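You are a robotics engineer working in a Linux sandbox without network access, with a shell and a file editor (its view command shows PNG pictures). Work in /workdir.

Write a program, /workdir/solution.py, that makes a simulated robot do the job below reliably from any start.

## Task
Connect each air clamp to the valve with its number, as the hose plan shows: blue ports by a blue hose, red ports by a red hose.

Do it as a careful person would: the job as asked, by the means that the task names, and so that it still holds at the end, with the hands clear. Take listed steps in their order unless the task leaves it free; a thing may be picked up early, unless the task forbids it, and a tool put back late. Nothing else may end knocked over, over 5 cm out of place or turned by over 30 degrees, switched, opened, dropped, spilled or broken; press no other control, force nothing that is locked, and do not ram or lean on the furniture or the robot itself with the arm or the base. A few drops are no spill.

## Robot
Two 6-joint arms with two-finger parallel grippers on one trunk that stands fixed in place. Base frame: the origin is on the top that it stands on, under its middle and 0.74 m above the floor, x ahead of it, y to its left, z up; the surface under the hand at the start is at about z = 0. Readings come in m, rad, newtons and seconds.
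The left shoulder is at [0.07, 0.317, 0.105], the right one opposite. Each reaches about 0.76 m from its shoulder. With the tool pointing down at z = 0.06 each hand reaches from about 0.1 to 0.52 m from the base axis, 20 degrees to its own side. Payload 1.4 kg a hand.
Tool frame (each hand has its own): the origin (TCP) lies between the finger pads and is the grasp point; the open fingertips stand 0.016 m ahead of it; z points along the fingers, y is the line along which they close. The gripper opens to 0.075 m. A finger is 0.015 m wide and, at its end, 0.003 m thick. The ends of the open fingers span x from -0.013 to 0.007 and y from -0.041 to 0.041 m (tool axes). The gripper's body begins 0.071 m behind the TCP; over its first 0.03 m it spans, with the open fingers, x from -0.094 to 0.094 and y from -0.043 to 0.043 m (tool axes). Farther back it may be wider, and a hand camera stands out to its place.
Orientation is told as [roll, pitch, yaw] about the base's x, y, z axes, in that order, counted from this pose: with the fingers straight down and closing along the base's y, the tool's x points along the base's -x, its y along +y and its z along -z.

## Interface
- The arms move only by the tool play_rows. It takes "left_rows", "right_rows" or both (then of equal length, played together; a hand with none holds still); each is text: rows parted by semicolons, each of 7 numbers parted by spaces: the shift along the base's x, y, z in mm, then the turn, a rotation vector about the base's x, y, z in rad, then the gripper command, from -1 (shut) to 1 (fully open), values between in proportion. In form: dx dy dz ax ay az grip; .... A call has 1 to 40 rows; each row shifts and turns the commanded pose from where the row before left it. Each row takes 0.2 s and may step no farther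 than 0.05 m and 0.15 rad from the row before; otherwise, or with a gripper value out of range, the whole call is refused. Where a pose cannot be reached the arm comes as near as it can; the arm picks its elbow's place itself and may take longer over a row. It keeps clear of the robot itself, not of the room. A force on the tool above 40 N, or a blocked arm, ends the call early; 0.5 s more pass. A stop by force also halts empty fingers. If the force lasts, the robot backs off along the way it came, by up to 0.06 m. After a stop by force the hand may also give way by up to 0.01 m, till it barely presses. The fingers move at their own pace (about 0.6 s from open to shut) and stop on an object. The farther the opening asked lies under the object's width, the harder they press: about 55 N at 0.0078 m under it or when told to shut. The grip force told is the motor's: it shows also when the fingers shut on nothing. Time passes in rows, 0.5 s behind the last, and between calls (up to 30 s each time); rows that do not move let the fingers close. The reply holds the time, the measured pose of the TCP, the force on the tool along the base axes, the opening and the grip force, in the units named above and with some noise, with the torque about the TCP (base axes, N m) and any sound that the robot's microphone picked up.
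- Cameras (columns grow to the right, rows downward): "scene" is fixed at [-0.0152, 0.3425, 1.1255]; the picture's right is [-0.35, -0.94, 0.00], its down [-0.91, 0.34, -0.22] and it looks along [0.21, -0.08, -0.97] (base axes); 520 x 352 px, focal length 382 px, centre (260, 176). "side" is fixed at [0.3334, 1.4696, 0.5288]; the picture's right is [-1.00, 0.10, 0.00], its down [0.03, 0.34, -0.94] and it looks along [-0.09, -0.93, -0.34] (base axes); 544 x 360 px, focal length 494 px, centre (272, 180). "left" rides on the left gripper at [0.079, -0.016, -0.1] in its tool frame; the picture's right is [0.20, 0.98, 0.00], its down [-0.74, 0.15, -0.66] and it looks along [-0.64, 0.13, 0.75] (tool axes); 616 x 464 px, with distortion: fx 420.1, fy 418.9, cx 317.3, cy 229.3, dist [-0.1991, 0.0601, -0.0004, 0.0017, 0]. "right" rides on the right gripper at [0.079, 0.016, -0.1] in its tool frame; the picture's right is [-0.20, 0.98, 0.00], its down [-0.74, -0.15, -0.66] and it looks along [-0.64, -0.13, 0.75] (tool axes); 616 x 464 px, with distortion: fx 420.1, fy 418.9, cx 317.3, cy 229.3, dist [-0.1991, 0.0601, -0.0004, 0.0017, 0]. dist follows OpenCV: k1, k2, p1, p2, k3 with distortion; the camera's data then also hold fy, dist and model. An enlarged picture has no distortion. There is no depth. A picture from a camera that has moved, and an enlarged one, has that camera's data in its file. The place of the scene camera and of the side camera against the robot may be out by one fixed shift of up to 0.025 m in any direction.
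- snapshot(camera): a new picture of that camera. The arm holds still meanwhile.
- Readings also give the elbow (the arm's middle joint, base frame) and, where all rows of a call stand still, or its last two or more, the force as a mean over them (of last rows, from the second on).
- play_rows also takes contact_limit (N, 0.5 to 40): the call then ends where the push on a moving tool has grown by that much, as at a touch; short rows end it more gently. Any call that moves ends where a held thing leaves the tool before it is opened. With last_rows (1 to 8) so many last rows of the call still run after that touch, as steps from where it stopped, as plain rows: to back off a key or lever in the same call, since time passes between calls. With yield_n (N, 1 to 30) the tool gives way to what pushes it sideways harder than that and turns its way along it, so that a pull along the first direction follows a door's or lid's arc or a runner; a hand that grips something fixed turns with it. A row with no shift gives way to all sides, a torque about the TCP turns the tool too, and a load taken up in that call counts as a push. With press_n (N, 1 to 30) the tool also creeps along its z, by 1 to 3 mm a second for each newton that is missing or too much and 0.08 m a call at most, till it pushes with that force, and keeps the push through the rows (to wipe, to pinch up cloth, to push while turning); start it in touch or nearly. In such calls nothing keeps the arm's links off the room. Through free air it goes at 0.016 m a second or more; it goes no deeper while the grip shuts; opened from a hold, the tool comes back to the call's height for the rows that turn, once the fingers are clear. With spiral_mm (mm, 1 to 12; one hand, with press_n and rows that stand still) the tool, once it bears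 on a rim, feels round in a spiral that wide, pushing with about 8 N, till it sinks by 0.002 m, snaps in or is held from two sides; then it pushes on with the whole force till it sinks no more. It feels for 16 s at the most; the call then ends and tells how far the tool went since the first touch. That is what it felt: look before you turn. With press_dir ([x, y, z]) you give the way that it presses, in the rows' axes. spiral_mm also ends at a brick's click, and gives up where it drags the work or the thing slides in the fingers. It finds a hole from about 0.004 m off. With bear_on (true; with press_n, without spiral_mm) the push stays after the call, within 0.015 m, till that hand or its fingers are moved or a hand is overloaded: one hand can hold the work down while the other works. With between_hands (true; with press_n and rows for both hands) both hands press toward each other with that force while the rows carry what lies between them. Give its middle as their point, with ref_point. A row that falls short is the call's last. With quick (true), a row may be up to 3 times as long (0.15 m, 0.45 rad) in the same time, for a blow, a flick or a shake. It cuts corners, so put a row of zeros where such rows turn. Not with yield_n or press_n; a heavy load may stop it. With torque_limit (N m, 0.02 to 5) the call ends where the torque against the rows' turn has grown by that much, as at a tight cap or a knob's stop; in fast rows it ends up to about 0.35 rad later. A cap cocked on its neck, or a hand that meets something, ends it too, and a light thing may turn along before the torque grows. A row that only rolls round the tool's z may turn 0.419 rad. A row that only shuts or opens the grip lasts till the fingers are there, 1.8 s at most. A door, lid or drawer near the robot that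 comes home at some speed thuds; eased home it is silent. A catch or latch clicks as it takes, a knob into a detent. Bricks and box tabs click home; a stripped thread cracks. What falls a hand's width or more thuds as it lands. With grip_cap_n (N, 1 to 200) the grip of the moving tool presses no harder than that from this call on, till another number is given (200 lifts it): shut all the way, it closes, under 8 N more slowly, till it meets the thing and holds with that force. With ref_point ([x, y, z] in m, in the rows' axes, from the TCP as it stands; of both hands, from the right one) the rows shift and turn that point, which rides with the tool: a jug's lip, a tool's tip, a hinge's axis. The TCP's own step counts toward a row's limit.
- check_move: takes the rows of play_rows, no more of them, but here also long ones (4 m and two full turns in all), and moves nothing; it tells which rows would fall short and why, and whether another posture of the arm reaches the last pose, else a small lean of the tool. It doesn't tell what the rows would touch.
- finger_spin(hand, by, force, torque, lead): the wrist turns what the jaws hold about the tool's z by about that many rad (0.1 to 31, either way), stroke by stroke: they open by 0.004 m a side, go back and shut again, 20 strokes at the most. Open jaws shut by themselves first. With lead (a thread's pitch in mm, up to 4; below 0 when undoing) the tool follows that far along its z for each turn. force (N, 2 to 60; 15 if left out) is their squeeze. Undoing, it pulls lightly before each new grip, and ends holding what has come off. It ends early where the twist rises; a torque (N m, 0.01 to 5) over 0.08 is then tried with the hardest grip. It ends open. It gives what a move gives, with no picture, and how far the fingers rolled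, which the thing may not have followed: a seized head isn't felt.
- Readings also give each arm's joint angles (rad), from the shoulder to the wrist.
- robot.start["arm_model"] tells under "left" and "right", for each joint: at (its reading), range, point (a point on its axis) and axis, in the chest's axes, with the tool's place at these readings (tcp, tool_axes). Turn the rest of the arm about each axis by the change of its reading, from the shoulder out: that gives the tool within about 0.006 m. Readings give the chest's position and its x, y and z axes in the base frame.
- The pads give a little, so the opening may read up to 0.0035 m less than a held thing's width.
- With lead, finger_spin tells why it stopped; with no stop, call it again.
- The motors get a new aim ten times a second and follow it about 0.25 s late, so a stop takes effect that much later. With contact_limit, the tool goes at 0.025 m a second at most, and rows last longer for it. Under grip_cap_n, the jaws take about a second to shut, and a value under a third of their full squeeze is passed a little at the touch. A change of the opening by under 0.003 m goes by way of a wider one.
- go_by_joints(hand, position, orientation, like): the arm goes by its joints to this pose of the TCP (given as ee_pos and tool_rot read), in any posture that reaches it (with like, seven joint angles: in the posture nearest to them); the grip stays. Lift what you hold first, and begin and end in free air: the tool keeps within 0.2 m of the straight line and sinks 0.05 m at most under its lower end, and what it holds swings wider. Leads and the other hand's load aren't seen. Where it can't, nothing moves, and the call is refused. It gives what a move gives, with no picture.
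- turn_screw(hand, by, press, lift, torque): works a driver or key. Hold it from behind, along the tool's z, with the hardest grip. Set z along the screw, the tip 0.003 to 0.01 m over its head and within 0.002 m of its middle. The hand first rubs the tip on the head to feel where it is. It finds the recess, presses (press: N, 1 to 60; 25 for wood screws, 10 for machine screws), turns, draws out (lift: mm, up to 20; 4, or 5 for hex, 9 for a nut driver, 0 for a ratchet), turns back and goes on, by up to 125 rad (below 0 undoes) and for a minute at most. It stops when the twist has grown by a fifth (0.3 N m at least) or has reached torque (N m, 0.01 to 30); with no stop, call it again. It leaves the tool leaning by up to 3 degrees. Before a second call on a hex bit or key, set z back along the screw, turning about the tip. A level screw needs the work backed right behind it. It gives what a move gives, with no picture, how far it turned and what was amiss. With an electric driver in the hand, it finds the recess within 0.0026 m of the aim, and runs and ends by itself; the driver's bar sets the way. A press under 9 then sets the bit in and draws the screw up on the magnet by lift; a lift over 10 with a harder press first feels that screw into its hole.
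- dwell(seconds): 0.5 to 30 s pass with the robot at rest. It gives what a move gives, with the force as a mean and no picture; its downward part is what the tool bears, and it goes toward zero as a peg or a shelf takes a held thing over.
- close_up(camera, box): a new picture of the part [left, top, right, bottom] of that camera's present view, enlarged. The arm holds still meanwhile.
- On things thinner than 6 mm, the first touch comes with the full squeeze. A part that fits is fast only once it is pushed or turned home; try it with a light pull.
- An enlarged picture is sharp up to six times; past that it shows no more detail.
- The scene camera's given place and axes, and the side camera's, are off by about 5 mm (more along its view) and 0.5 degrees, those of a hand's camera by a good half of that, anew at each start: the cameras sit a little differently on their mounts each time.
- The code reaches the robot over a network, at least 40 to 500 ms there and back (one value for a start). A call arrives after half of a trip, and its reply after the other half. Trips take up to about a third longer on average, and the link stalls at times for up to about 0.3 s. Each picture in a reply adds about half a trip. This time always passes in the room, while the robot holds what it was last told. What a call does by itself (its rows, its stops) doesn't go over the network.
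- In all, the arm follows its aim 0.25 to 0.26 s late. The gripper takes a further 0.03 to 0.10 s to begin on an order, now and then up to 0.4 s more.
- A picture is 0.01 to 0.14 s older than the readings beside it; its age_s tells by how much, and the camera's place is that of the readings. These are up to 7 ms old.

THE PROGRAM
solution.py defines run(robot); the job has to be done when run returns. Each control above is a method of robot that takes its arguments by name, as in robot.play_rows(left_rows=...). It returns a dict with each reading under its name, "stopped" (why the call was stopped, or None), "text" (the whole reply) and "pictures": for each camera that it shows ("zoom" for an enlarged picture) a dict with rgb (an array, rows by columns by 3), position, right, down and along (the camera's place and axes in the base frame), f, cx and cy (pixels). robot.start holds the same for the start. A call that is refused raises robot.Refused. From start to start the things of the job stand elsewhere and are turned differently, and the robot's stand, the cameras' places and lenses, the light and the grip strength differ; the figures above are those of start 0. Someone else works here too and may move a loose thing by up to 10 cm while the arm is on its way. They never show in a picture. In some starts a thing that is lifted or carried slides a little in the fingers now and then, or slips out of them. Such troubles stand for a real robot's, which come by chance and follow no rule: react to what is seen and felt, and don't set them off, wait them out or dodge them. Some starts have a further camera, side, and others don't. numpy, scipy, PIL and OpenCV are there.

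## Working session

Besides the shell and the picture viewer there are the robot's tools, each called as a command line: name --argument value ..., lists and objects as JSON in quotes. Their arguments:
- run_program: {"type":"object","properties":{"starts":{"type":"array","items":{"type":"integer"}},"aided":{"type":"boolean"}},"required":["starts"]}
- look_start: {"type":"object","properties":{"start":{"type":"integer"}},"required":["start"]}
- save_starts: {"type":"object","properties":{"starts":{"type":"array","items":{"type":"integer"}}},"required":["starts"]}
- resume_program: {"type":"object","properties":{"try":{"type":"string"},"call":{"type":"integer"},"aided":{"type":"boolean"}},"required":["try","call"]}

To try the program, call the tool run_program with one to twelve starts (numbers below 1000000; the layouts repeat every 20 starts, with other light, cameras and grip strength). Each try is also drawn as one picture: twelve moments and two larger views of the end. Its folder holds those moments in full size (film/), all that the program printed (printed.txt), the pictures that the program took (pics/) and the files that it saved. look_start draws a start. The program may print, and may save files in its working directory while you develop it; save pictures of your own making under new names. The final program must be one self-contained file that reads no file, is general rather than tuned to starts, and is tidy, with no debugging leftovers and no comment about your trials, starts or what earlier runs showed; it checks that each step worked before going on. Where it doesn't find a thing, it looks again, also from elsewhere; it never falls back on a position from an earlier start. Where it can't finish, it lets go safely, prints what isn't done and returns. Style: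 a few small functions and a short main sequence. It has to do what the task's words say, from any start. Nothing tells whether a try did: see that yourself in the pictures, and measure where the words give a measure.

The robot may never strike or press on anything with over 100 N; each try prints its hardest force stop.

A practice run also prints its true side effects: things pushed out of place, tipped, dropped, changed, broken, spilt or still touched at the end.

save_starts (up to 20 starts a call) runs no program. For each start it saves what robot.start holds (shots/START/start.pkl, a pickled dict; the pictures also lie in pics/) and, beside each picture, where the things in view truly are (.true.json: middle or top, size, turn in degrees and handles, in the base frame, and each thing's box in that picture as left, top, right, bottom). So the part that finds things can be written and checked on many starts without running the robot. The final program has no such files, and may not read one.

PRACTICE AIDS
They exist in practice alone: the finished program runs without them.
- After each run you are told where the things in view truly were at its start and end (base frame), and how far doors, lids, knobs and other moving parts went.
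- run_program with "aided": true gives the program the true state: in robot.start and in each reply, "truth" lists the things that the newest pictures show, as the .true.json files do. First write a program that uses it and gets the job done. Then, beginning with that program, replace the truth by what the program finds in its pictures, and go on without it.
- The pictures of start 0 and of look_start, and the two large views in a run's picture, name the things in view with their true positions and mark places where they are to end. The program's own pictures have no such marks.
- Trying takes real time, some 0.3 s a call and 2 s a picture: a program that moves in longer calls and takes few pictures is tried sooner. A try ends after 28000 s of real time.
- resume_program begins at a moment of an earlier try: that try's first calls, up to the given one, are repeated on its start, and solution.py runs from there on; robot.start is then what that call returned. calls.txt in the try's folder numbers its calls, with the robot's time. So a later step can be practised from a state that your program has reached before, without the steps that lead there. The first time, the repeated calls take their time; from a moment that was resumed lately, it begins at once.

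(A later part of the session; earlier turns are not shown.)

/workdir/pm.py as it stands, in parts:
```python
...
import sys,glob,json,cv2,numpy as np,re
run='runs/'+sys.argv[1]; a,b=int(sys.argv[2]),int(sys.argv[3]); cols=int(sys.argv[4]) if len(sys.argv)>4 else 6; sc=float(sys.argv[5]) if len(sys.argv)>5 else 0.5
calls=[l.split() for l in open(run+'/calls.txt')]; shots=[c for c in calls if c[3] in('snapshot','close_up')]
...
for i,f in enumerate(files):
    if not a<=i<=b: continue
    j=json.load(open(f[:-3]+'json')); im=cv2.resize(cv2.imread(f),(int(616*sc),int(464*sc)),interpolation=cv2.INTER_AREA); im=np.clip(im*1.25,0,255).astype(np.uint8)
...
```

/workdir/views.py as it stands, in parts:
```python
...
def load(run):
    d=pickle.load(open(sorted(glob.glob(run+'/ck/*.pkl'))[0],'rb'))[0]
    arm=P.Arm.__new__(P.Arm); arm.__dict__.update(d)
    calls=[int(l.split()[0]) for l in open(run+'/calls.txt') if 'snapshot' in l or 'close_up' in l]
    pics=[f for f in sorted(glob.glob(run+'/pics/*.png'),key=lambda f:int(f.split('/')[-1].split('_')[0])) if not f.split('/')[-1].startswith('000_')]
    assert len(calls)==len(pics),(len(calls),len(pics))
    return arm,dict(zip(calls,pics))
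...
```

View /workdir/tmp/b.jpg

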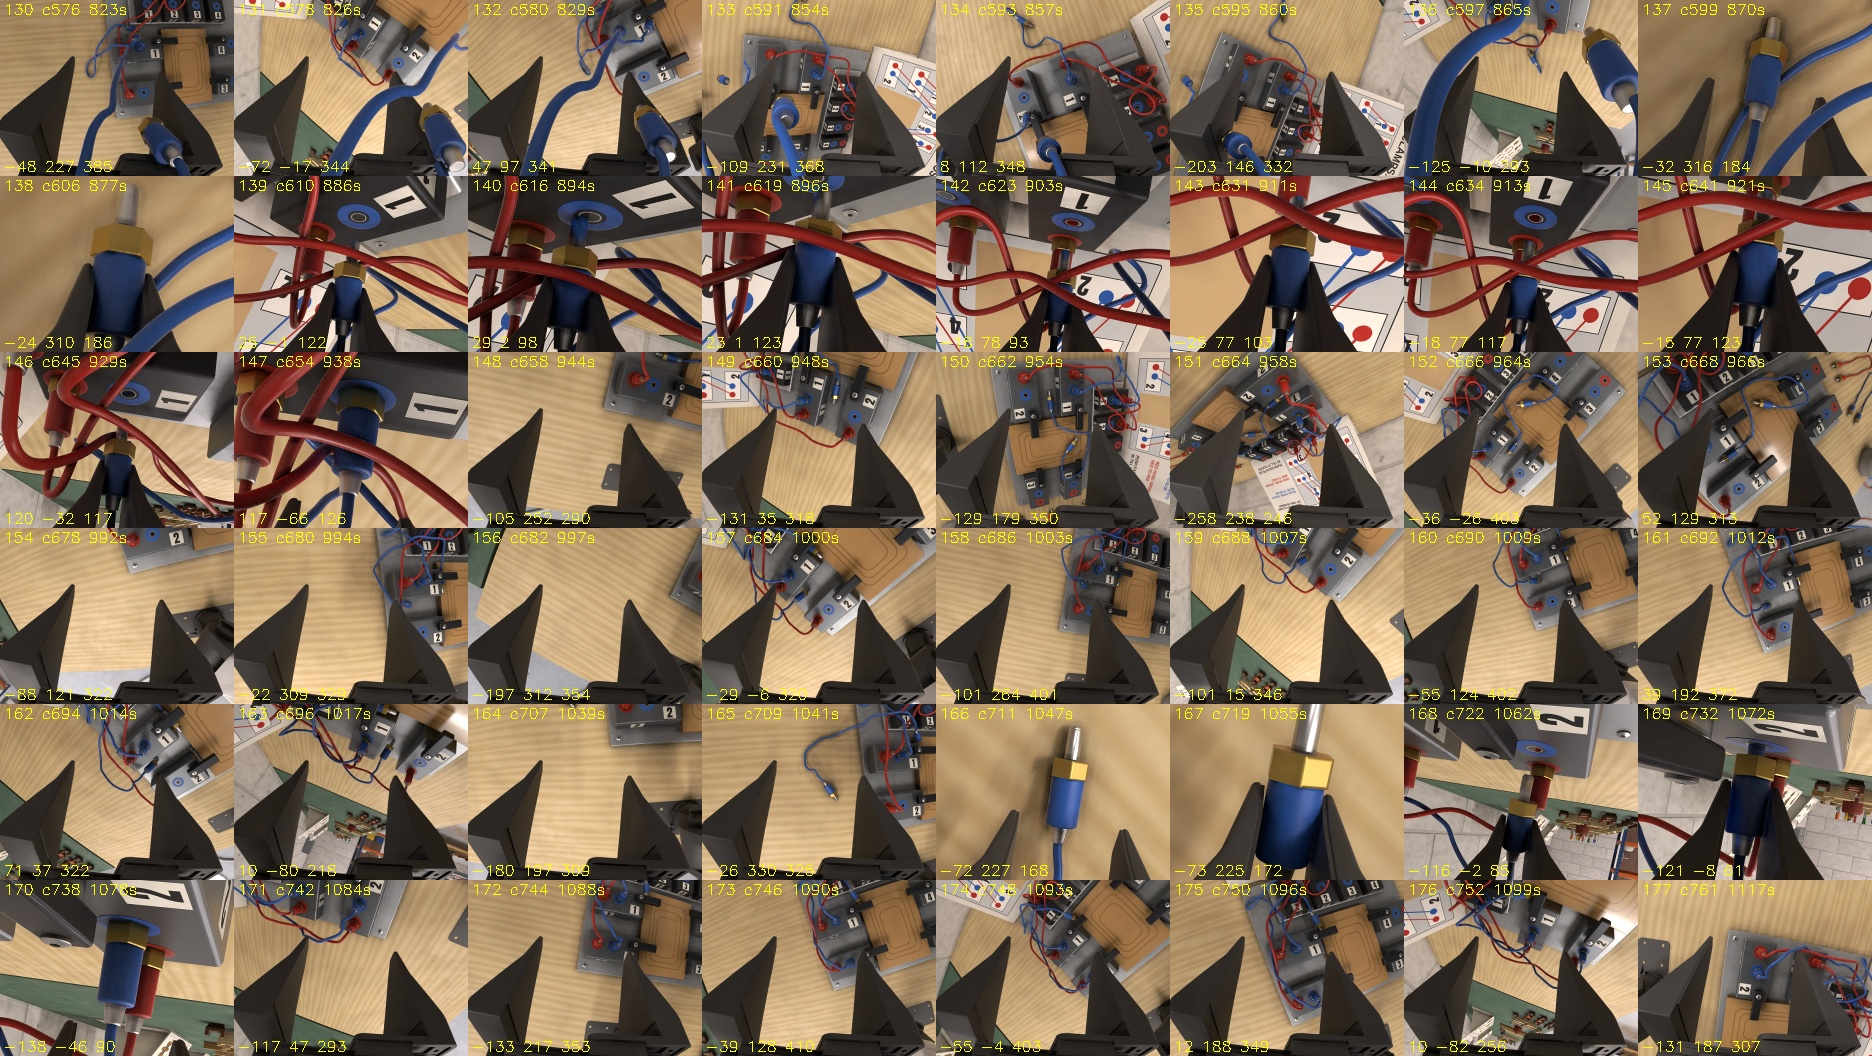

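View /workdir/tmp/a.jpg

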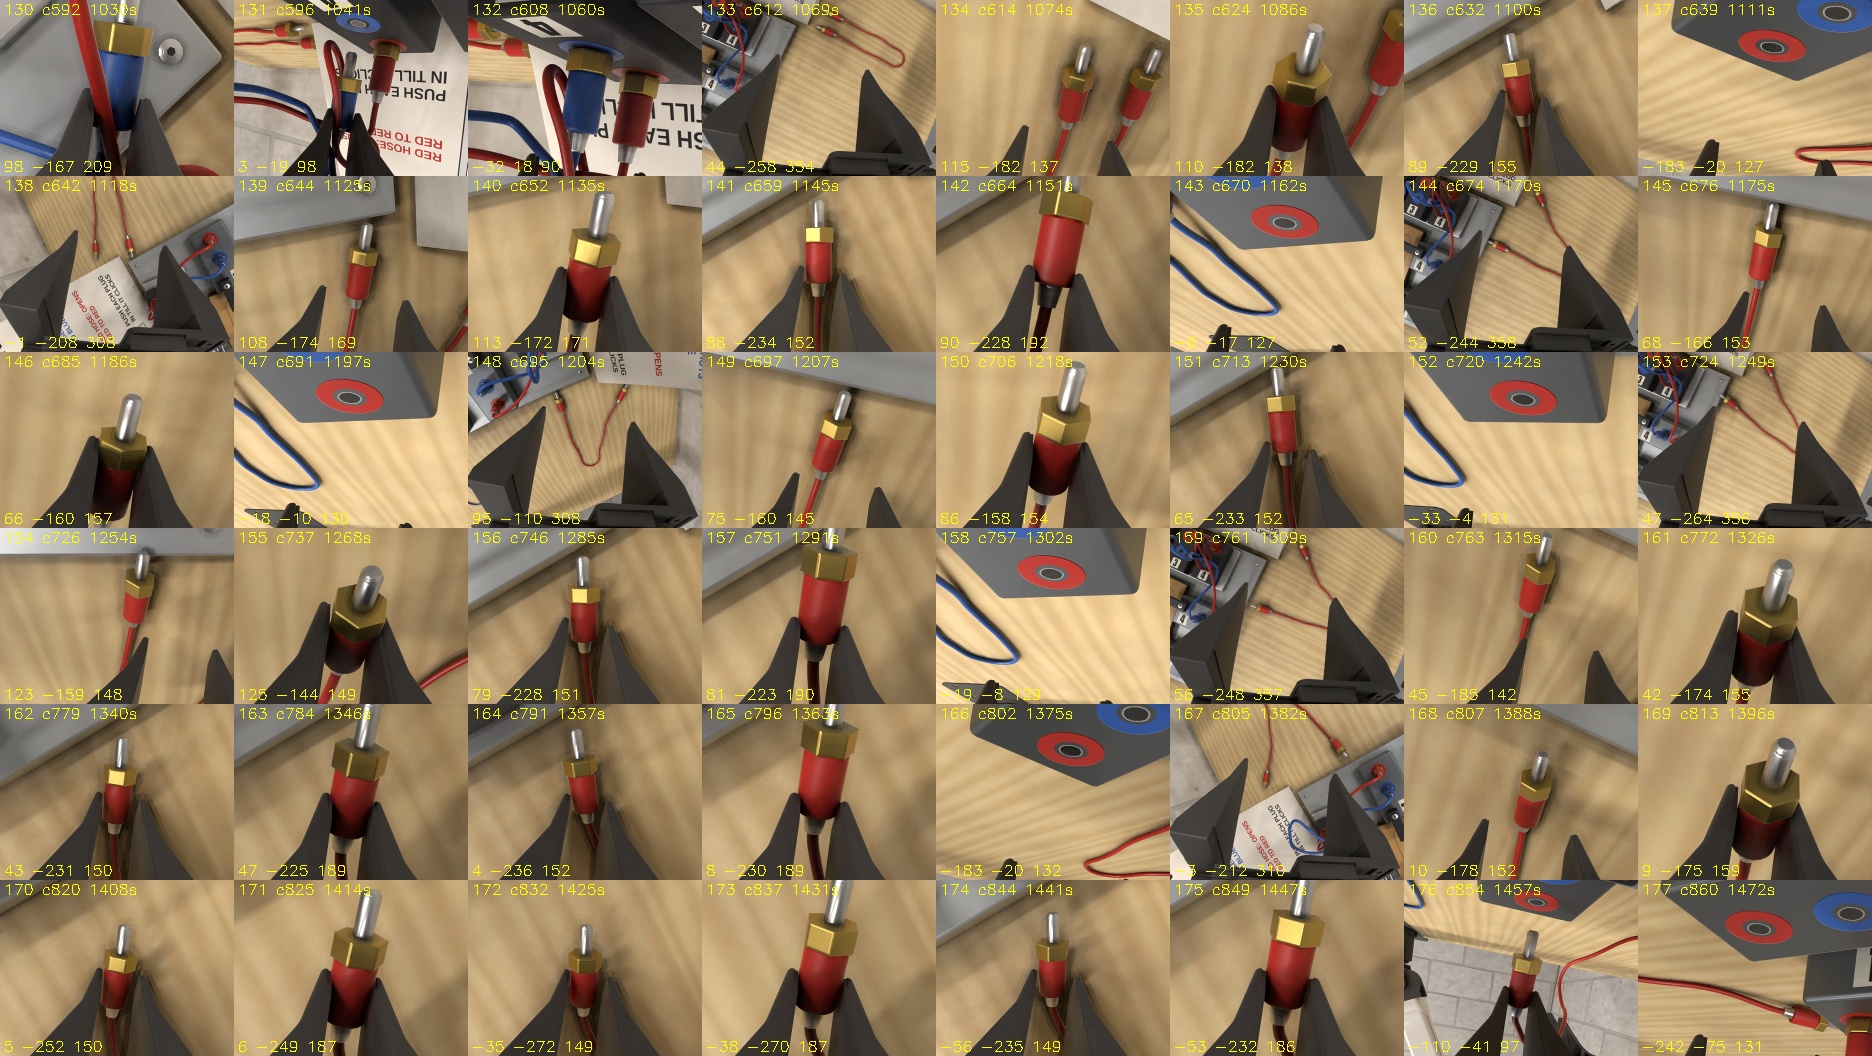

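```bash
cd /workdir && python3 - <<'E'
import glob,re,numpy as np,json
for run in sorted(glob.glob('runs/04[3-7]*')):
    r=None
    for l in open(run+'/log.txt'):
        w=l.split()
        if len(w)<4: continue
        vec=lambda i=0: np.array(re.findall(r'\[([^\]]*)\]',l)[i].split(),float)
        if w[2]=='.': P=vec()
        if w[2]=='set': sd='(%.0f,%.0f)%s'%(*vec()[:2],re.search(r' h(-?\d+)',l).group(1)); h=np.radians(float(re.search(r' h(-?\d+)',l).group(1)))
        if w[2]=='reseat': r=vec(); P0=P; k=0; before=phi
        if w[2]=='.' and r is not None:
            if 'grip_cap_n' in l: moved=(P-P0)[:2]@[np.cos(h),np.sin(h)]
        if w[2]=='held':
            c=vec(); phi=float(l.split('phi')[1].split()[0]); a=np.radians(phi); ax=np.array([np.sin(a),0,np.cos(a)])
            if r is not None: print(run[5:8],run[-3:],sd,'phi %.0f->%.0f off %.0f moved %.0f along %.0f'%(before,phi,r[0],moved,(c-[0,0,10])@ax),end=' | '); r=None
print()
for n in (632,659,664,713,746,751,779,784):
    j=json.load(open('runs/048_start273/pics/%d_zoom.json'%n)); d=-np.array(j['down']); print(n,j['position'],np.degrees(np.arctan2(d[1],d[0])).round(),j['along'])
E
python3 pm.py 048_start279 88 141 9 0.34
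```

```text
044 211 (78,273)-60 phi 79->59 off -1 moved -2 along 5 | 044 215 (-72,250)180 phi 83->58 off 5 moved 5 along 5 | 044 218 (97,275)-60 phi 84->59 off 3 moved 3 along 8 | 044 219 (77,274)-60 phi 80->59 off 2 moved 1 along 6 | 044 219 (-60,270)170 phi 98->59 off -5 moved -5 along 1 | 044 222 (78,274)-70 phi 79->58 off -0 moved -1 along 6 | 045 227 (79,292)-60 phi 85->56 off -3 moved -0 along 2 | 045 227 (-196,250)180 phi 84->59 off 1 moved -1 along 5 | 045 227 (-22,-233)60 phi 84->64 off -1 moved -1 along 6 | 045 227 (46,-280)50 phi 107->69 off 2 moved 1 along 6 | 045 227 (84,-245)50 phi 117->85 off 4 moved 4 along 9 | 045 227 (53,-237)50 phi 85->73 off 8 moved 9 along 13 | 045 227 (58,-232)50 phi 87->65 off 0 moved -0 along 7 | 045 228 (98,234)-70 phi 79->60 off -0 moved 1 along 5 | 045 228 (-58,270)170 phi 91->58 off 4 moved 5 along 5 | 045 228 (140,250)-60 phi 93->63 off 3 moved 2 along 10 | 045 228 (18,-233)50 phi 84->63 off -1 moved -0 along 3 | 045 228 (-75,-288)-160 phi 79->60 off -0 moved -1 along 5 | 045 228 (19,-232)60 phi 99->58 off 1 moved 2 along 7 | 045 228 (-77,-326)-130 phi 85->60 off 0 moved 1 along 9 | 045 228 (82,-249)50 phi 122->74 off -2 moved -2 along 3 | 045 229 (58,314)-60 phi 80->57 off 0 moved -0 along 7 | 045 229 (-1,-270)50 phi 88->62 off 0 moved -1 along 5 | 045 229 (-76,-289)-160 phi 78->60 off 0 moved 1 along 5 | 045 229 (34,-264)50 phi 98->59 off -1 moved -1 along 6 | 045 229 (-46,-250)10 phi 77->59 off 3 moved 4 along 10 | 045 229 (102,-227)50 phi 109->75 off 2 moved 2 along 7 | 045 229 (-35,-308)-150 phi 82->72 off -1 moved -0 along 5 | 045 230 (18,-252)50 phi 83->64 off -0 moved -0 along 6 | 045 230 (-40,-230)60 phi 93->65 off -4 moved -2 along 2 | 045 230 (20,-251)50 phi 108->66 off 5 moved 7 along 6 | 045 230 (102,-228)50 phi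 113->60 off -3 moved -2 along 4 | 045 230 (-104,-274)50 phi 79->61 off -2 moved -1 along 4 | 045 231 (58,294)-60 phi 80->57 off 1 moved 2 along 5 | 045 231 (-73,268)170 phi 78->61 off 1 moved 1 along 4 | 045 231 (138,235)-60 phi 83->57 off 2 moved 3 along 5 | 045 231 (-63,-273)50 phi 77->56 off 2 moved 2 along 9 | 045 231 (37,-254)50 phi 89->67 off 3 moved 3 along 7 | 045 231 (79,-232)50 phi 82->64 off 1 moved 1 along 7 | 045 231 (-76,-289)-160 phi 81->60 off -4 moved -5 along 2 | 045 231 (-173,-231)170 phi 80->58 off 6 moved 7 along 5 | 045 232 (78,293)-60 phi 90->80 off 16 moved 0 along 3 | 045 232 (18,255)-70 phi 80->55 off 3 moved 4 along 9 | 045 232 (78,232)-40 phi 77->67 off -2 moved -2 along 4 | 045 232 (-2,-292)40 phi 90->67 off 8 moved 8 along 13 | 045 232 (-3,-292)40 phi 90->64 off 13 moved 30 along 4 | 045 232 (-76,-289)-160 phi 83->62 off -2 moved -1 along 5 | 045 232 (-83,-235)60 phi 80->60 off -1 moved -1 along 5 | 045 232 (101,-229)50 phi 107->64 off 5 moved 6 along 7 | 045 233 (99,273)-70 phi 84->59 off -3 moved -3 along 1 | 045 233 (139,233)-70 phi 103->61 off 12 moved 25 along 4 | 045 233 (18,-234)60 phi 85->65 off 0 moved 1 along 6 | 045 233 (99,-232)50 phi 108->74 off 2 moved 1 along 6 | 045 233 (119,-232)50 phi 98->69 off 10 moved 11 along 13 | 045 234 (-1,273)-70 phi 78->65 off -0 moved 0 along 7 | 045 234 (100,311)-50 phi 93->63 off -1 moved -1 along 4 | 045 234 (-2,-252)50 phi 83->62 off -1 moved -0 along 4 | 045 234 (-75,-289)-160 phi 84->59 off 2 moved 2 along 5 | 045 234 (0,-250)50 phi 109->59 off 1 moved 0 along 6 | 045 234 (-62,-232)60 phi 84->61 off -3 moved -3 along 2 | 045 235 (-77,250)180 phi 89->61 off 2 moved 3 along 5 | 045 235 (-41,-250)50 phi 92->66 off -2 moved -2 along 5 | 045 235 (79,-270)40 phi 98->65 off -2 moved -2 along 4 | 045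 235 (50,-355)-120 phi 96->99 off -1 moved -42 along 2 | 045 235 (1,-310)-140 phi 99->80 off -4 moved 11 along 2 | 045 235 (42,-326)-110 phi 80->79 off -3 moved -3 along 1 | 045 235 (41,-328)-110 phi 79->79 off -3 moved -2 along 1 | 045 235 (42,-327)-110 phi 79->79 off -3 moved -3 along 2 | 045 235 (61,-328)-110 phi 84->76 off -7 moved -5 along 1 | 045 235 (62,-327)-110 phi 76->97 off -10 moved -7 along -0 | 045 235 (20,-332)-120 phi 83->94 off -11 moved -9 along 1 | 045 235 (61,-329)-110 phi 85->92 off -9 moved -5 along 0 | 045 236 (-64,292)160 phi 118->59 off -6 moved -6 along -1 | 045 236 (99,292)-60 phi 85->63 off -2 moved -1 along 3 | 045 236 (-2,-312)40 phi 84->60 off 1 moved 1 along 5 | 045 236 (-1,-232)60 phi 99->64 off 0 moved -0 along 7 | 045 236 (125,-262)50 phi 103->62 off 3 moved 3 along 4 | 045 242 (78,275)-70 phi 79->57 off 2 moved 2 along 8 | 045 242 (78,-232)50 phi 103->72 off 6 moved 2 along 10 | 045 242 (102,-228)50 phi 117->70 off -6 moved -2 along 3 | 045 242 (-5,-231)20 phi 77->65 off 3 moved 4 along 10 | 045 242 (-139,-230)170 phi 88->62 off -5 moved -5 along -0 | 045 246 (-55,269)170 phi 78->49 off 4 moved 5 along 4 | 045 246 (78,275)-60 phi 79->57 off 1 moved 1 along 7 | 045 246 (-75,250)180 phi 78->58 off -1 moved -2 along 6 | 045 246 (140,251)-60 phi 108->67 off -2 moved -1 along 3 | 045 246 (-55,269)170 phi 79->59 off -4 moved -5 along 2 | 045 246 (40,228)-80 phi 83->69 off -9 moved -8 along -1 | 045 246 (18,-233)60 phi 89->59 off 2 moved 2 along 7 | 045 246 (-22,-272)50 phi 82->64 off -1 moved -1 along 4 | 046 237 (99,232)-70 phi 85->63 off -3 moved -2 along 3 | 046 237 (-47,293)160 phi 118->59 off -5 moved -5 along 0 | 046 237 (119,232)-70 phi 99->59 off 2 moved 2 along 8 | 046 237 (-140,231)-110 phi 83->83 off -3 moved -3 along 3 | 046 237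 (-158,234)-110 phi 83->83 off -2 moved -2 along 5 | 046 237 (-178,256)-110 phi 83->80 off 0 moved 1 along 6 | 046 237 (-123,310)0 phi 84->75 off -3 moved -3 along 3 | 046 237 (-23,-236)60 phi 77->53 off 3 moved 3 along 7 | 046 237 (100,-231)50 phi 104->72 off -1 moved 0 along 5 | 046 237 (-50,-286)-160 phi 85->59 off 8 moved 8 along 6 | 046 237 (44,-267)40 phi 126->74 off -3 moved -3 along 3 | 046 238 (99,273)-60 phi 84->60 off -2 moved -1 along 3 | 046 238 (121,249)-60 phi 113->60 off 1 moved 2 along 7 | 046 238 (-23,-312)40 phi 88->59 off 1 moved 1 along 7 | 046 238 (-76,-289)-160 phi 76->58 off -0 moved -1 along 6 | 046 238 (21,-249)50 phi 107->58 off 1 moved 1 along 6 | 046 238 (62,-246)50 phi 113->95 off 3 moved 32 along 2 | 046 238 (59,-231)50 phi 95->68 off -1 moved -1 along 6 | 046 239 (77,294)-60 phi 80->58 off 2 moved 2 along 7 | 046 239 (-4,-254)50 phi 77->58 off -0 moved 0 along 5 | 046 239 (-83,-235)60 phi 80->63 off -1 moved -2 along 4 | 046 239 (-80,-290)-160 phi 89->77 off -8 moved -7 along -1 | 046 239 (-79,-290)-160 phi 77->59 off -8 moved -8 along -1 | 046 239 (60,-230)50 phi 103->69 off -2 moved -4 along 5 | 046 239 (78,-231)30 phi 81->74 off -4 moved -3 along 1 | 046 240 (79,233)-70 phi 81->58 off 0 moved 1 along 6 | 046 240 (-76,269)170 phi 93->58 off 8 moved 7 along 7 | 046 240 (131,274)-60 phi 113->57 off -2 moved -0 along 3 | 046 240 (-21,-311)40 phi 89->64 off 6 moved 5 along 11 | 046 240 (-74,-288)-160 phi 77->58 off 2 moved 2 along 7 | 046 240 (34,-264)50 phi 103->61 off -2 moved 1 along 1 | 046 240 (101,-228)50 phi 102->61 off 3 moved 3 along 7 | 046 240 (-123,-274)50 phi 80->64 off 1 moved 2 along 7 | 046 241 (-1,234)-80 phi 85->59 off 3 moved 4 along 5 | 046 241 (100,250)-60 phi 99->58 off -0 moved 0 along 6 | 046 241 (-2,-252)50 phi 90->62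 off 2 moved 2 along 6 | 046 241 (-63,-234)60 phi 79->63 off -1 moved -1 along 4 | 046 241 (33,-265)50 phi 103->57 off 2 moved 2 along 3 | 046 241 (-82,-332)-140 phi 103->53 off -8 moved -7 along 1 | 046 241 (-19,-229)50 phi 104->80 off -3 moved -4 along 3 | 046 241 (-24,-233)50 phi 80->75 off 0 moved -0 along 6 | 046 241 (43,-325)-120 phi 83->77 off -3 moved -2 along 1 | 046 241 (42,-327)-120 phi 77->29 off -11 moved -10 along 1 | 046 241 (41,-328)-120 phi 76->72 off -4 moved -4 along 2 | 046 241 (23,-246)50 phi 122->61 off 0 moved 0 along 7 | 046 241 (-159,-270)-170 phi 96->65 off -1 moved -0 along 3 | 046 241 (-37,-228)20 phi 88->62 off -4 moved -5 along 1 | 046 243 (-56,250)180 phi 95->58 off 4 moved 3 along 10 | 046 243 (139,234)-70 phi 89->57 off 2 moved 3 along 4 | 046 243 (-22,-312)40 phi 88->60 off 7 moved 6 along 12 | 046 243 (99,-231)50 phi 98->65 off -2 moved -1 along 3 | 046 243 (-73,-269)-170 phi 87->61 off 6 moved 5 along 7 | 046 243 (102,-227)50 phi 113->59 off -3 moved -2 along 4 | 046 244 (-81,270)170 phi 97->46 off -12 moved -10 along -7 | 046 244 (117,255)-60 phi 78->57 off 2 moved 3 along 6 | 046 244 (-21,-311)40 phi 87->58 off 1 moved 2 along 6 | 046 244 (-75,-288)-160 phi 79->60 off 1 moved 0 along 5 | 046 244 (1,-249)50 phi 107->74 off -3 moved -3 along 4 | 046 244 (-85,-243)60 phi 78->50 off -10 moved -5 along 0 | 046 245 (-1,293)-70 phi 79->58 off -1 moved -1 along 7 | 046 245 (-74,269)170 phi 88->26 off 7 moved 7 along 1 | 046 245 (140,231)-60 phi 103->64 off 4 moved 5 along 8 | 046 245 (-94,231)-170 phi 77->58 off -6 moved -6 along -2 | 046 245 (39,235)-80 phi 79->60 off -2 moved -2 along 3 | 046 245 (-43,-253)50 phi 75->55 off -0 moved 1 along 7 | 046 245 (-77,-290)-160 phi 84->51 off 3 moved 3 along 7 | 046 245 (83,-247)50 phi 117->53 off -5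 moved -5 along 6 | 046 247 (78,294)-60 phi 84->58 off 3 moved 3 along 7 | 046 247 (-22,-234)60 phi 84->63 off -0 moved -0 along 6 | 046 247 (40,-230)50 phi 107->63 off 0 moved 0 along 5 | 046 247 (103,-226)50 phi 112->58 off -2 moved -0 along 3 | 046 247 (-158,-230)170 phi 84->57 off -1 moved 0 along 5 | 046 255 (-76,269)170 phi 79->60 off 2 moved 3 along 4 | 046 255 (-41,-252)50 phi 93->64 off 1 moved -0 along 6 | 046 255 (63,-247)50 phi 119->58 off -3 moved -3 along 2 | 046 256 (18,314)-60 phi 80->62 off 8 moved 9 along 8 | 046 256 (-97,232)-150 phi 86->74 off -1 moved -2 along 4 | 046 256 (-56,308)150 phi 79->60 off -4 moved -4 along 2 | 046 256 (-1,-311)40 phi 89->65 off 1 moved 1 along 9 | 046 256 (79,-291)30 phi 94->63 off -0 moved -1 along 5 | 046 256 (-20,235)-90 phi 79->72 off -1 moved -0 along 6 | 046 256 (115,254)-40 phi 89->73 off 1 moved 4 along 5 | 046 256 (60,-231)50 phi 103->64 off 0 moved 1 along 7 | 046 266 (-54,269)170 phi 76->29 off 7 moved 8 along 9 | 046 266 (141,228)-60 phi 103->61 off 1 moved 1 along 6 | 046 266 (17,-234)60 phi 88->59 off 2 moved 2 along 7 | 046 266 (82,-325)-110 phi 78->62 off -2 moved 0 along 3 | 046 266 (76,-233)50 phi 78->52 off 5 moved 5 along 11 | 047 255 (80,-230)50 phi 99->64 off -3 moved 2 along 2 | 047 255 (-2,-232)50 phi 90->69 off -3 moved -3 along 1 | 
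217 217Traceback (most recent call last):
  File "<stdin>", line 18, in <module>
FileNotFoundError: [Errno 2] No such file or directory: 'runs/048_start273/pics/632_zoom.json'
```

View /workdir/tmp/a.jpg

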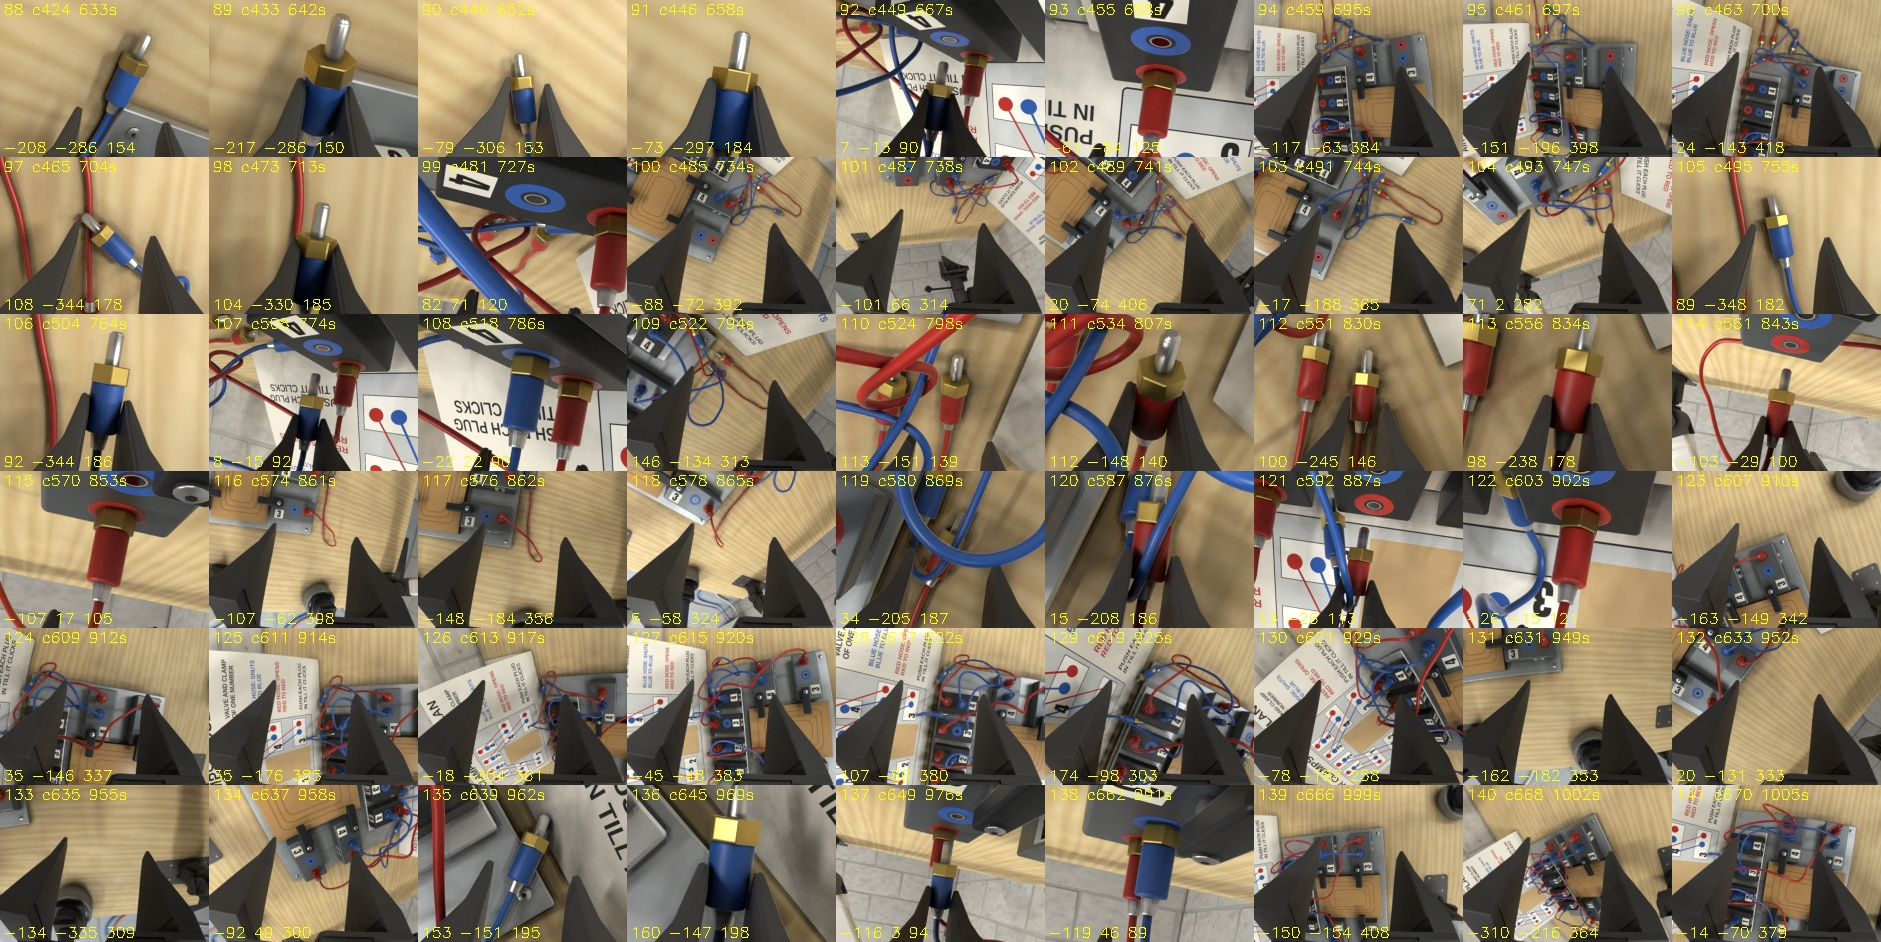

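```bash
cd /workdir && sed -i 's/a,b=int(sys.argv\[2\]),int(sys.argv\[3\])/L=[int(v) for v in sys.argv[2].split(",")]; a,b=L[0],int(sys.argv[3])/; s/if not a<=i<=b: continue/if not (a<=i<=b or i in L): continue/' pm.py; python3 pm.py 048_start279 79,85,86,87,94,95,96,100,102,103,104,109 0 4 0.78
```

```text
217 217
```

View /workdir/tmp/a.jpg

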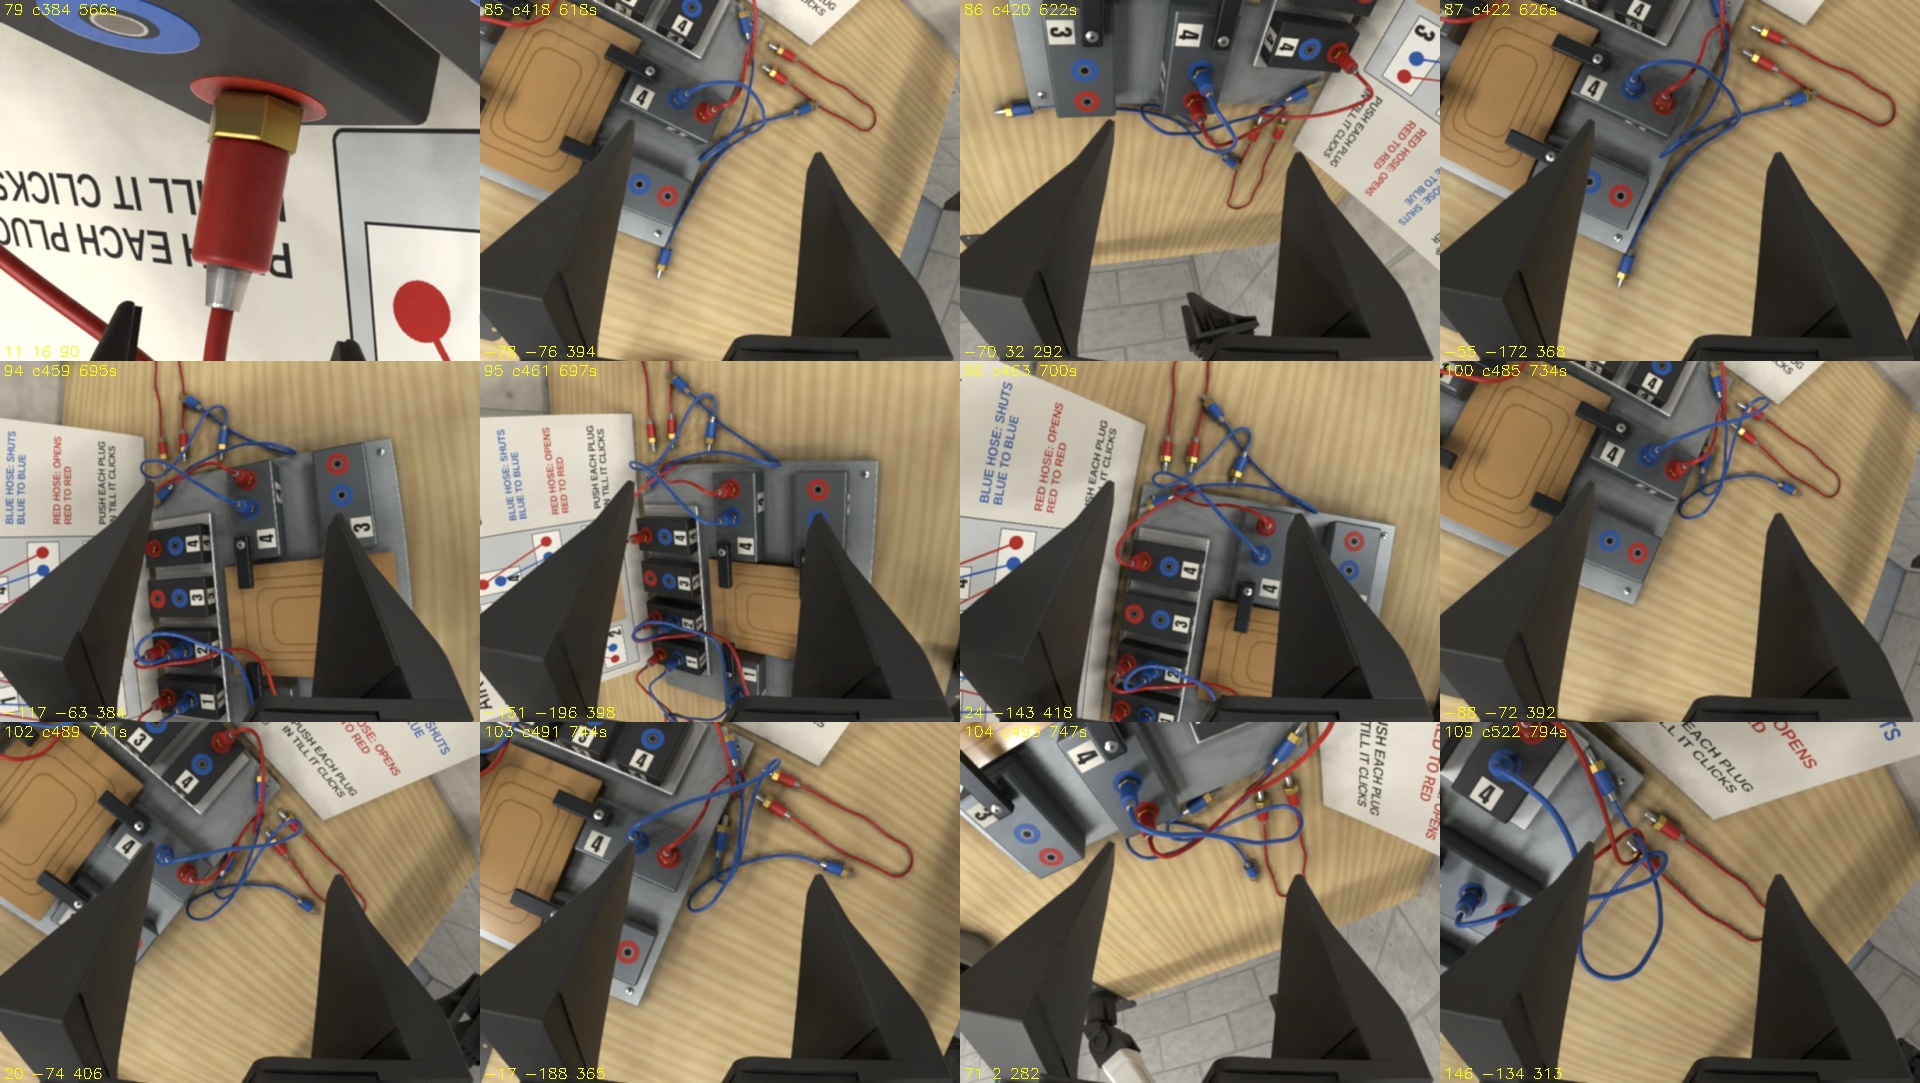

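```bash
cd /workdir && for s in 278 276 277; do awk '{c=($4=="play_rows")?".":($4=="snapshot"?"S":"z"); if(c!="."){n++; if(n%10==1) printf "[%d]", n-1}; printf "%s",c}END{print ""}' runs/048_start$s/calls.txt; done; grep -h "stopped" runs/04[3-7]*/log.txt | grep -v contact_limit | cut -c1-170 | head -40
```

```text
.[0]S.S.S.S.S.S..S.z......z...z........[10]z....z...S.S.S.z.....z...z...........z....z...[20]S.z......z......z....z..z.........z....z...S.S.[30]S.z......z...z...........z.....z...S.z.........z.................z....[40]z...z.......z..z.........z...S.S.S.z.z......[50]z....z...........z...S.z.....z...z........z....z...S.[60]S.S.z.......z....z.........z...S.z......z.........z....[70]z....z.........z...S.S.S.z.......z........z.....z...[80]z.........z..z.......z..z......z....z....z........z...S.[90]z.....z........z......z...z..........z...S.S.S.z.....[100]z...z........z....z...S.z........z........z......z...z.........[110]z....z...S.S.S.z..........z....z.........z...S.[120]z........z...z.........z...S.S.S.z........z.....z..........[130]z....z...Szzzz.Szz[140]zz.Szzzz.Sz.S[150]zzzz..S.S.S.S.S.S..
.[0]S.S.S.S.S.S..S.z........z....z.........[10]z...S.S.S.z........z.....z......z....z.........z...[20]S.z......z......z......z.......z...S.z.......z...z........[30]z......z...S.S.S.S.z.......z......z....z..[40]z........z...S.z.........z....z.........z.....z...S.S.[50]S.S.z.z.......z....z.........z...S.S.z......[60]z......z.....z...z...........z...S.S.S.z........z....[70]z.........z.....z...S.z......z........z....z..z.........z...[80]S.S.S.S.z.......z...z........z....z...S.[90]z........z........z....z....z.......z..z..........z....z...S.[100]S.S..........S.S.S.z......z...z........z....z...[110]S.z.....z.......z....z....z.........z...S.S.S.[120]S.z.......z.....z...........z...S.z......z...z........z...[130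]S.S.S.S.z........z......z......z...z.........z....[140]z...Szzzz.Szzz[150]z.Szzzz.Szzz[160]z..S.S.S.S.S.S..
.[0]S.S.S.S.S.S..S.z.....z..z........[10]z......z...S.S.S.z......z..z...........z...S.[20]z........z......z....z...z........z......z...S.S.S.[30]z.......z......z....z..z.......z..z.....z........z...S.[40]z......z......z....z...z........z...S.S.S.S.[50]z.z......z...z..........z...S.z......z....z.........z...[60]S.S.S.z......z.....z..........z...S.z......z......[70]z....z....z........z...S.S.S.z........z........z......[80]z....z..........z...S.z.......z......z....z...z..........z....[90]z...S.S.S.S.S.........S.S.S.S.[100]S.z.z.........z......z....z..z..........z...S.z........[110]z......z....z...z.........z....z...S.S.S.z......[120]z...z........z...z..z.....z...........z....z...S.S.[130]S.S.S.S..S.S.S.S.S.S.[140]z......z......z....z..z........z...S.z.....z...z........[150]z....z...S.S.S.z.....z....z.........z....z...[160]Szzzz.Sz.Sz.S[170]zzzz.Szzzz.S[180]z.Szzzz..S.S.S.S.[190]S.S..
 496  769.9    . 12 p [ 140.6 -214.5  154.8] h125 b-31 F [1.2, -0.9, -0.9] M [0.09, 0.04, 0.03] w36.1 g0  stopped in row 5 (left hand): the arm was blocked; the commanded
 691 1064.2    . 4 p [104.5 -29.2  69.5] h170 b-59 F [-16.9, 2.6, 16.4] M [0.01, 0.04, -0.02] w14.0 g53  stopped in row 4 (left hand): the arm was blocked; the commanded 
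 778 1164.0    . 4 p [100.4 -89.   71.9] h155 b-46 F [-10.5, 4.2, 16.6] M [0.14, -0.02, 0.03] w13.7 g53  stopped in row 3 (left hand): the force on the tool passed its li
 819 1237.5    . 5 p [103.7 -90.8  72.9] h139 b-58 F [-10.2, 6.9, 14.7] M [0.06, 0.05, 0.02] w14.0 g54  stopped in row 5 (left hand): the force on the tool passed its lim
 831 1255.0    . 2 p [100.9 -90.5  73.4] h140 b-56 F [-11.4, 7.3, 13.9] M [0.07, 0.11, 0.0] w13.9 g53  stopped in row 2 (left hand): the force on the tool passed its limi
 842 1270.3    . 4 p [101.5 -88.3  72.8] h139 b-58 F [-12.3, 8.6, 16.5] M [0.14, 0.14, -0.02] w14.1 g53  stopped in row 4 (left hand): the force on the tool passed its li
 171  287.6    . 2 p [102.9  93.6  72.2] h215 b-53 F [-10.2, -4.9, 17.1] M [-0.02, 0.18, 0.04] w14.0 g60  stopped in row 2 (left hand): the force on the tool passed its l
 460  752.2    . 19 p [ -68.7 -283.4   27.8] h250 b1 F [0.8, 0.0, 0.6] M [-0.01, -0.01, 0.01] w0.0 g46  stopped in row 19 (left hand): the held thing left the tool; the c
 460  752.2 FAILED ('valve', 4, 'blue') the arm was stopped on its way
 391  715.6    . 3 p [   7.7 -124.5   73.9] h124 b-59 F [-9.1, 9.4, 14.5] M [0.06, 0.01, -0.01] w13.6 g58  stopped in row 3 (left hand): the force on the tool passed its 
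 260  476.9    . 4 p [139.4  35.8  68.8] h191 b-60 F [-15.8, -1.2, 15.0] M [-0.08, 0.0, 0.01] w13.6 g55  stopped in row 4 (left hand): the arm was blocked; the commanded 
 182  273.2 FAILED ('clamp', 2, 'red') the arm was stopped on its way
 205  301.0    . 27 p [173.9 214.1 155.6] h294 b26 F [-3.1, -1.7, -0.9] M [0.07, -0.01, 0.01] w0.0 g41  stopped in row 8 (left hand): the held thing left the tool; the co
 479  843.1    . 10 p [ 140.1 -266.   126.3] h101 b-32 F [2.3, -1.6, 3.1] M [-0.03, -0.02, -0.04] w35.6 g0  stopped in row 9 (left hand): the force on the tool passed its
 479  843.1 FAILED ('clamp', 3, 'red') the arm was stopped on its way
 483  846.9    . 3 p [ 135.3 -261.5   97.1] h101 b-29 F [11.1, -5.2, 6.2] M [-0.05, -0.1, 0.01] w29.6 g0  stopped in row 3 (left hand): the force on the tool passed its l
 485  849.8    . 15 p [ 132.9 -259.7  147.2] h101 b-33 F [2.1, -1.4, 4.2] M [0.01, -0.07, -0.04] w75.3 g0  stopped in row 4 (left hand): the force on the tool passed its 
 634 1118.3    . 4 p [106.8 -30.   65. ] h170 b-58 F [-14.9, 2.6, 15.7] M [-0.03, 0.0, -0.01] w12.2 g50  stopped in row 4 (left hand): the arm was blocked; the commanded 
 570  840.4    . 3 p [ 144.8 -212.4   41.6] h98 b-14 F [-1.8, 2.1, 0.0] M [0.05, 0.02, 0.11] w35.9 g0  stopped in row 3 (left hand): the arm was blocked; the commanded po
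 572  844.9    . 3 p [ 147.1 -216.2   33.6] h97 b-15 F [-3.3, 3.2, 1.2] M [0.07, 0.02, 0.12] w35.9 g0  stopped in row 3 (left hand): the arm was blocked; the commanded po
 574  849.0    . 3 p [ 144.  -218.9   34.9] h97 b-16 F [-0.3, 1.0, 2.5] M [0.1, 0.06, 0.09] w35.9 g0  stopped in row 3 (left hand): the arm was blocked; the commanded pos
 574  849.0 FAILED ('clamp', 3, 'red') the arm was stopped on its way
 905 1323.0    . 5 p [101.6 -28.7  72.4] h170 b-53 F [-11.9, 2.4, 14.4] M [-0.04, 0.1, -0.01] w13.7 g60  stopped in row 2 (left hand): the force on the tool passed its li
 973 1404.0    . 11 p [  14.4 -234.8   21.2] h123 b-8 F [0.8, 3.9, 6.2] M [0.11, 0.07, 0.01] w3.2 g42  stopped in row 11 (left hand): the force on the tool passed its lim
 973 1404.0 FAILED ('clamp', 4, 'blue') the arm was stopped on its way
 996 1441.4    . 17 p [  17.2 -190.7  145.8] h186 b-4 F [2.1, -1.8, 0.9] M [-0.01, 0.02, -0.01] w0.1 g46  stopped in row 10 (left hand): the held thing left the tool; the
 996 1441.4 FAILED ('clamp', 4, 'blue') the arm was stopped on its way
1022 1480.9    . 11 p [   3.1 -216.    80.6] h129 b3 F [4.8, 2.0, 2.9] M [0.09, -0.03, -0.06] w3.5 g20  stopped in row 9 (left hand): the arm was blocked; the commanded p
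1026 1487.7 FAILED ('clamp', 4, 'blue') the arm was stopped on its way
 256  444.6    . 3 p [-57.2 105.8  88. ] h251 b-51 F [4.4, -1.7, 0.8] M [-0.06, -0.11, -0.02] w14.0 g55  stopped in row 3 (left hand): the arm was blocked; the commanded 
 746 1288.2    . 7 p [109.5 -31.2  66.3] h169 b-58 F [-7.7, 1.3, 8.9] M [-0.03, -0.13, -0.04] w14.0 g55  stopped in row 3 (left hand): the force on the tool passed its li
 255  399.9    . 25 p [  2.7 241.3 137.3] h139 b-46 F [6.5, -8.3, -3.8] M [-0.04, -0.13, 0.08] w7.1 g8  stopped in row 19 (left hand): the arm was blocked; the commanded 
 255  399.9 FAILED ('valve', 2, 'red') the arm was stopped on its way
 267  417.2    . 5 p [-156.9  229.8  181.1] h137 b-22 F [-0.6, -0.6, -2.9] M [0.01, -0.03, 0.01] w75.1 g0  stopped in row 5 (left hand): the arm was blocked; the commande
 267  417.2 FAILED ('valve', 2, 'red') the arm was stopped on its way
 326  542.3    . 29 p [ 10.7 301.2 117.5] h150 b7 F [0.1, -0.6, -0.3] M [0.04, 0.02, -0.02] w0.0 g46  stopped in row 27 (left hand): the held thing left the tool; the com
 580 1059.8    . 1 p [ 79.5 -69.3  62.3] h136 b-37 F [1.7, -0.8, 1.1] M [-0.02, -0.05, -0.06] w0.0 g42 {'grip_cap_n': 200} stopped in row 1 (left hand): the held thing le
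 704 1289.6    . 4 p [146.8 -30.5  74.3] h165 b-60 F [-15.3, 1.7, 13.8] M [0.06, 0.01, 0.0] w12.4 g55  stopped in row 4 (left hand): the arm was blocked; the commanded po
 730 1334.3    . 3 p [143.6 -30.2  73.5] h195 b-47 F [-10.2, -1.0, 14.7] M [-0.09, -0.11, 0.0] w12.1 g55  stopped in row 3 (left hand): the force on the tool passed its l
 127  204.8    . 26 p [-28.2 252.   53.7] h123 b-43 F [3.6, -5.8, 0.5] M [-0.12, -0.09, 0.05] w3.4 g8  stopped in row 26 (left hand): the arm was blocked (hand on somethi
```

```bash
cd /workdir && python3 pm.py 048_start278 37 44 4 0.7; python3 - <<'E'
import glob
t=[l.split() for l in open('/workdir/runs/048_start278/calls.txt')]
for a,b in zip(t[172:215],t[173:216]): print(b[0],b[3][0],'%.1f'%(float(b[1])-float(a[1])),end=' | ')
E
```

```text
160 160
174 p 1.1 | 175 p 1.1 | 176 p 1.3 | 177 c 0.2 | 178 p 2.8 | 179 p 1.4 | 180 p 1.3 | 181 p 1.3 | 182 p 1.1 | 183 p 1.7 | 184 p 1.5 | 185 p 1.4 | 186 p 1.6 | 187 p 1.1 | 188 p 1.3 | 189 p 1.2 | 190 p 2.1 | 191 p 1.4 | 192 p 3.1 | 193 p 1.4 | 194 p 1.1 | 195 c 0.2 | 196 p 1.2 | 197 p 1.2 | 198 p 1.1 | 199 p 1.1 | 200 c 0.2 | 201 p 6.9 | 202 p 1.8 | 203 p 1.0 | 204 c 0.2 | 205 p 1.2 | 206 p 0.9 | 207 p 1.3 | 208 p 1.5 | 209 p 1.1 | 210 p 0.9 | 211 p 1.3 | 212 c 0.2 | 213 p 1.2 | 214 p 1.0 | 215 c 0.2 | 216 p 1.2 | 
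```

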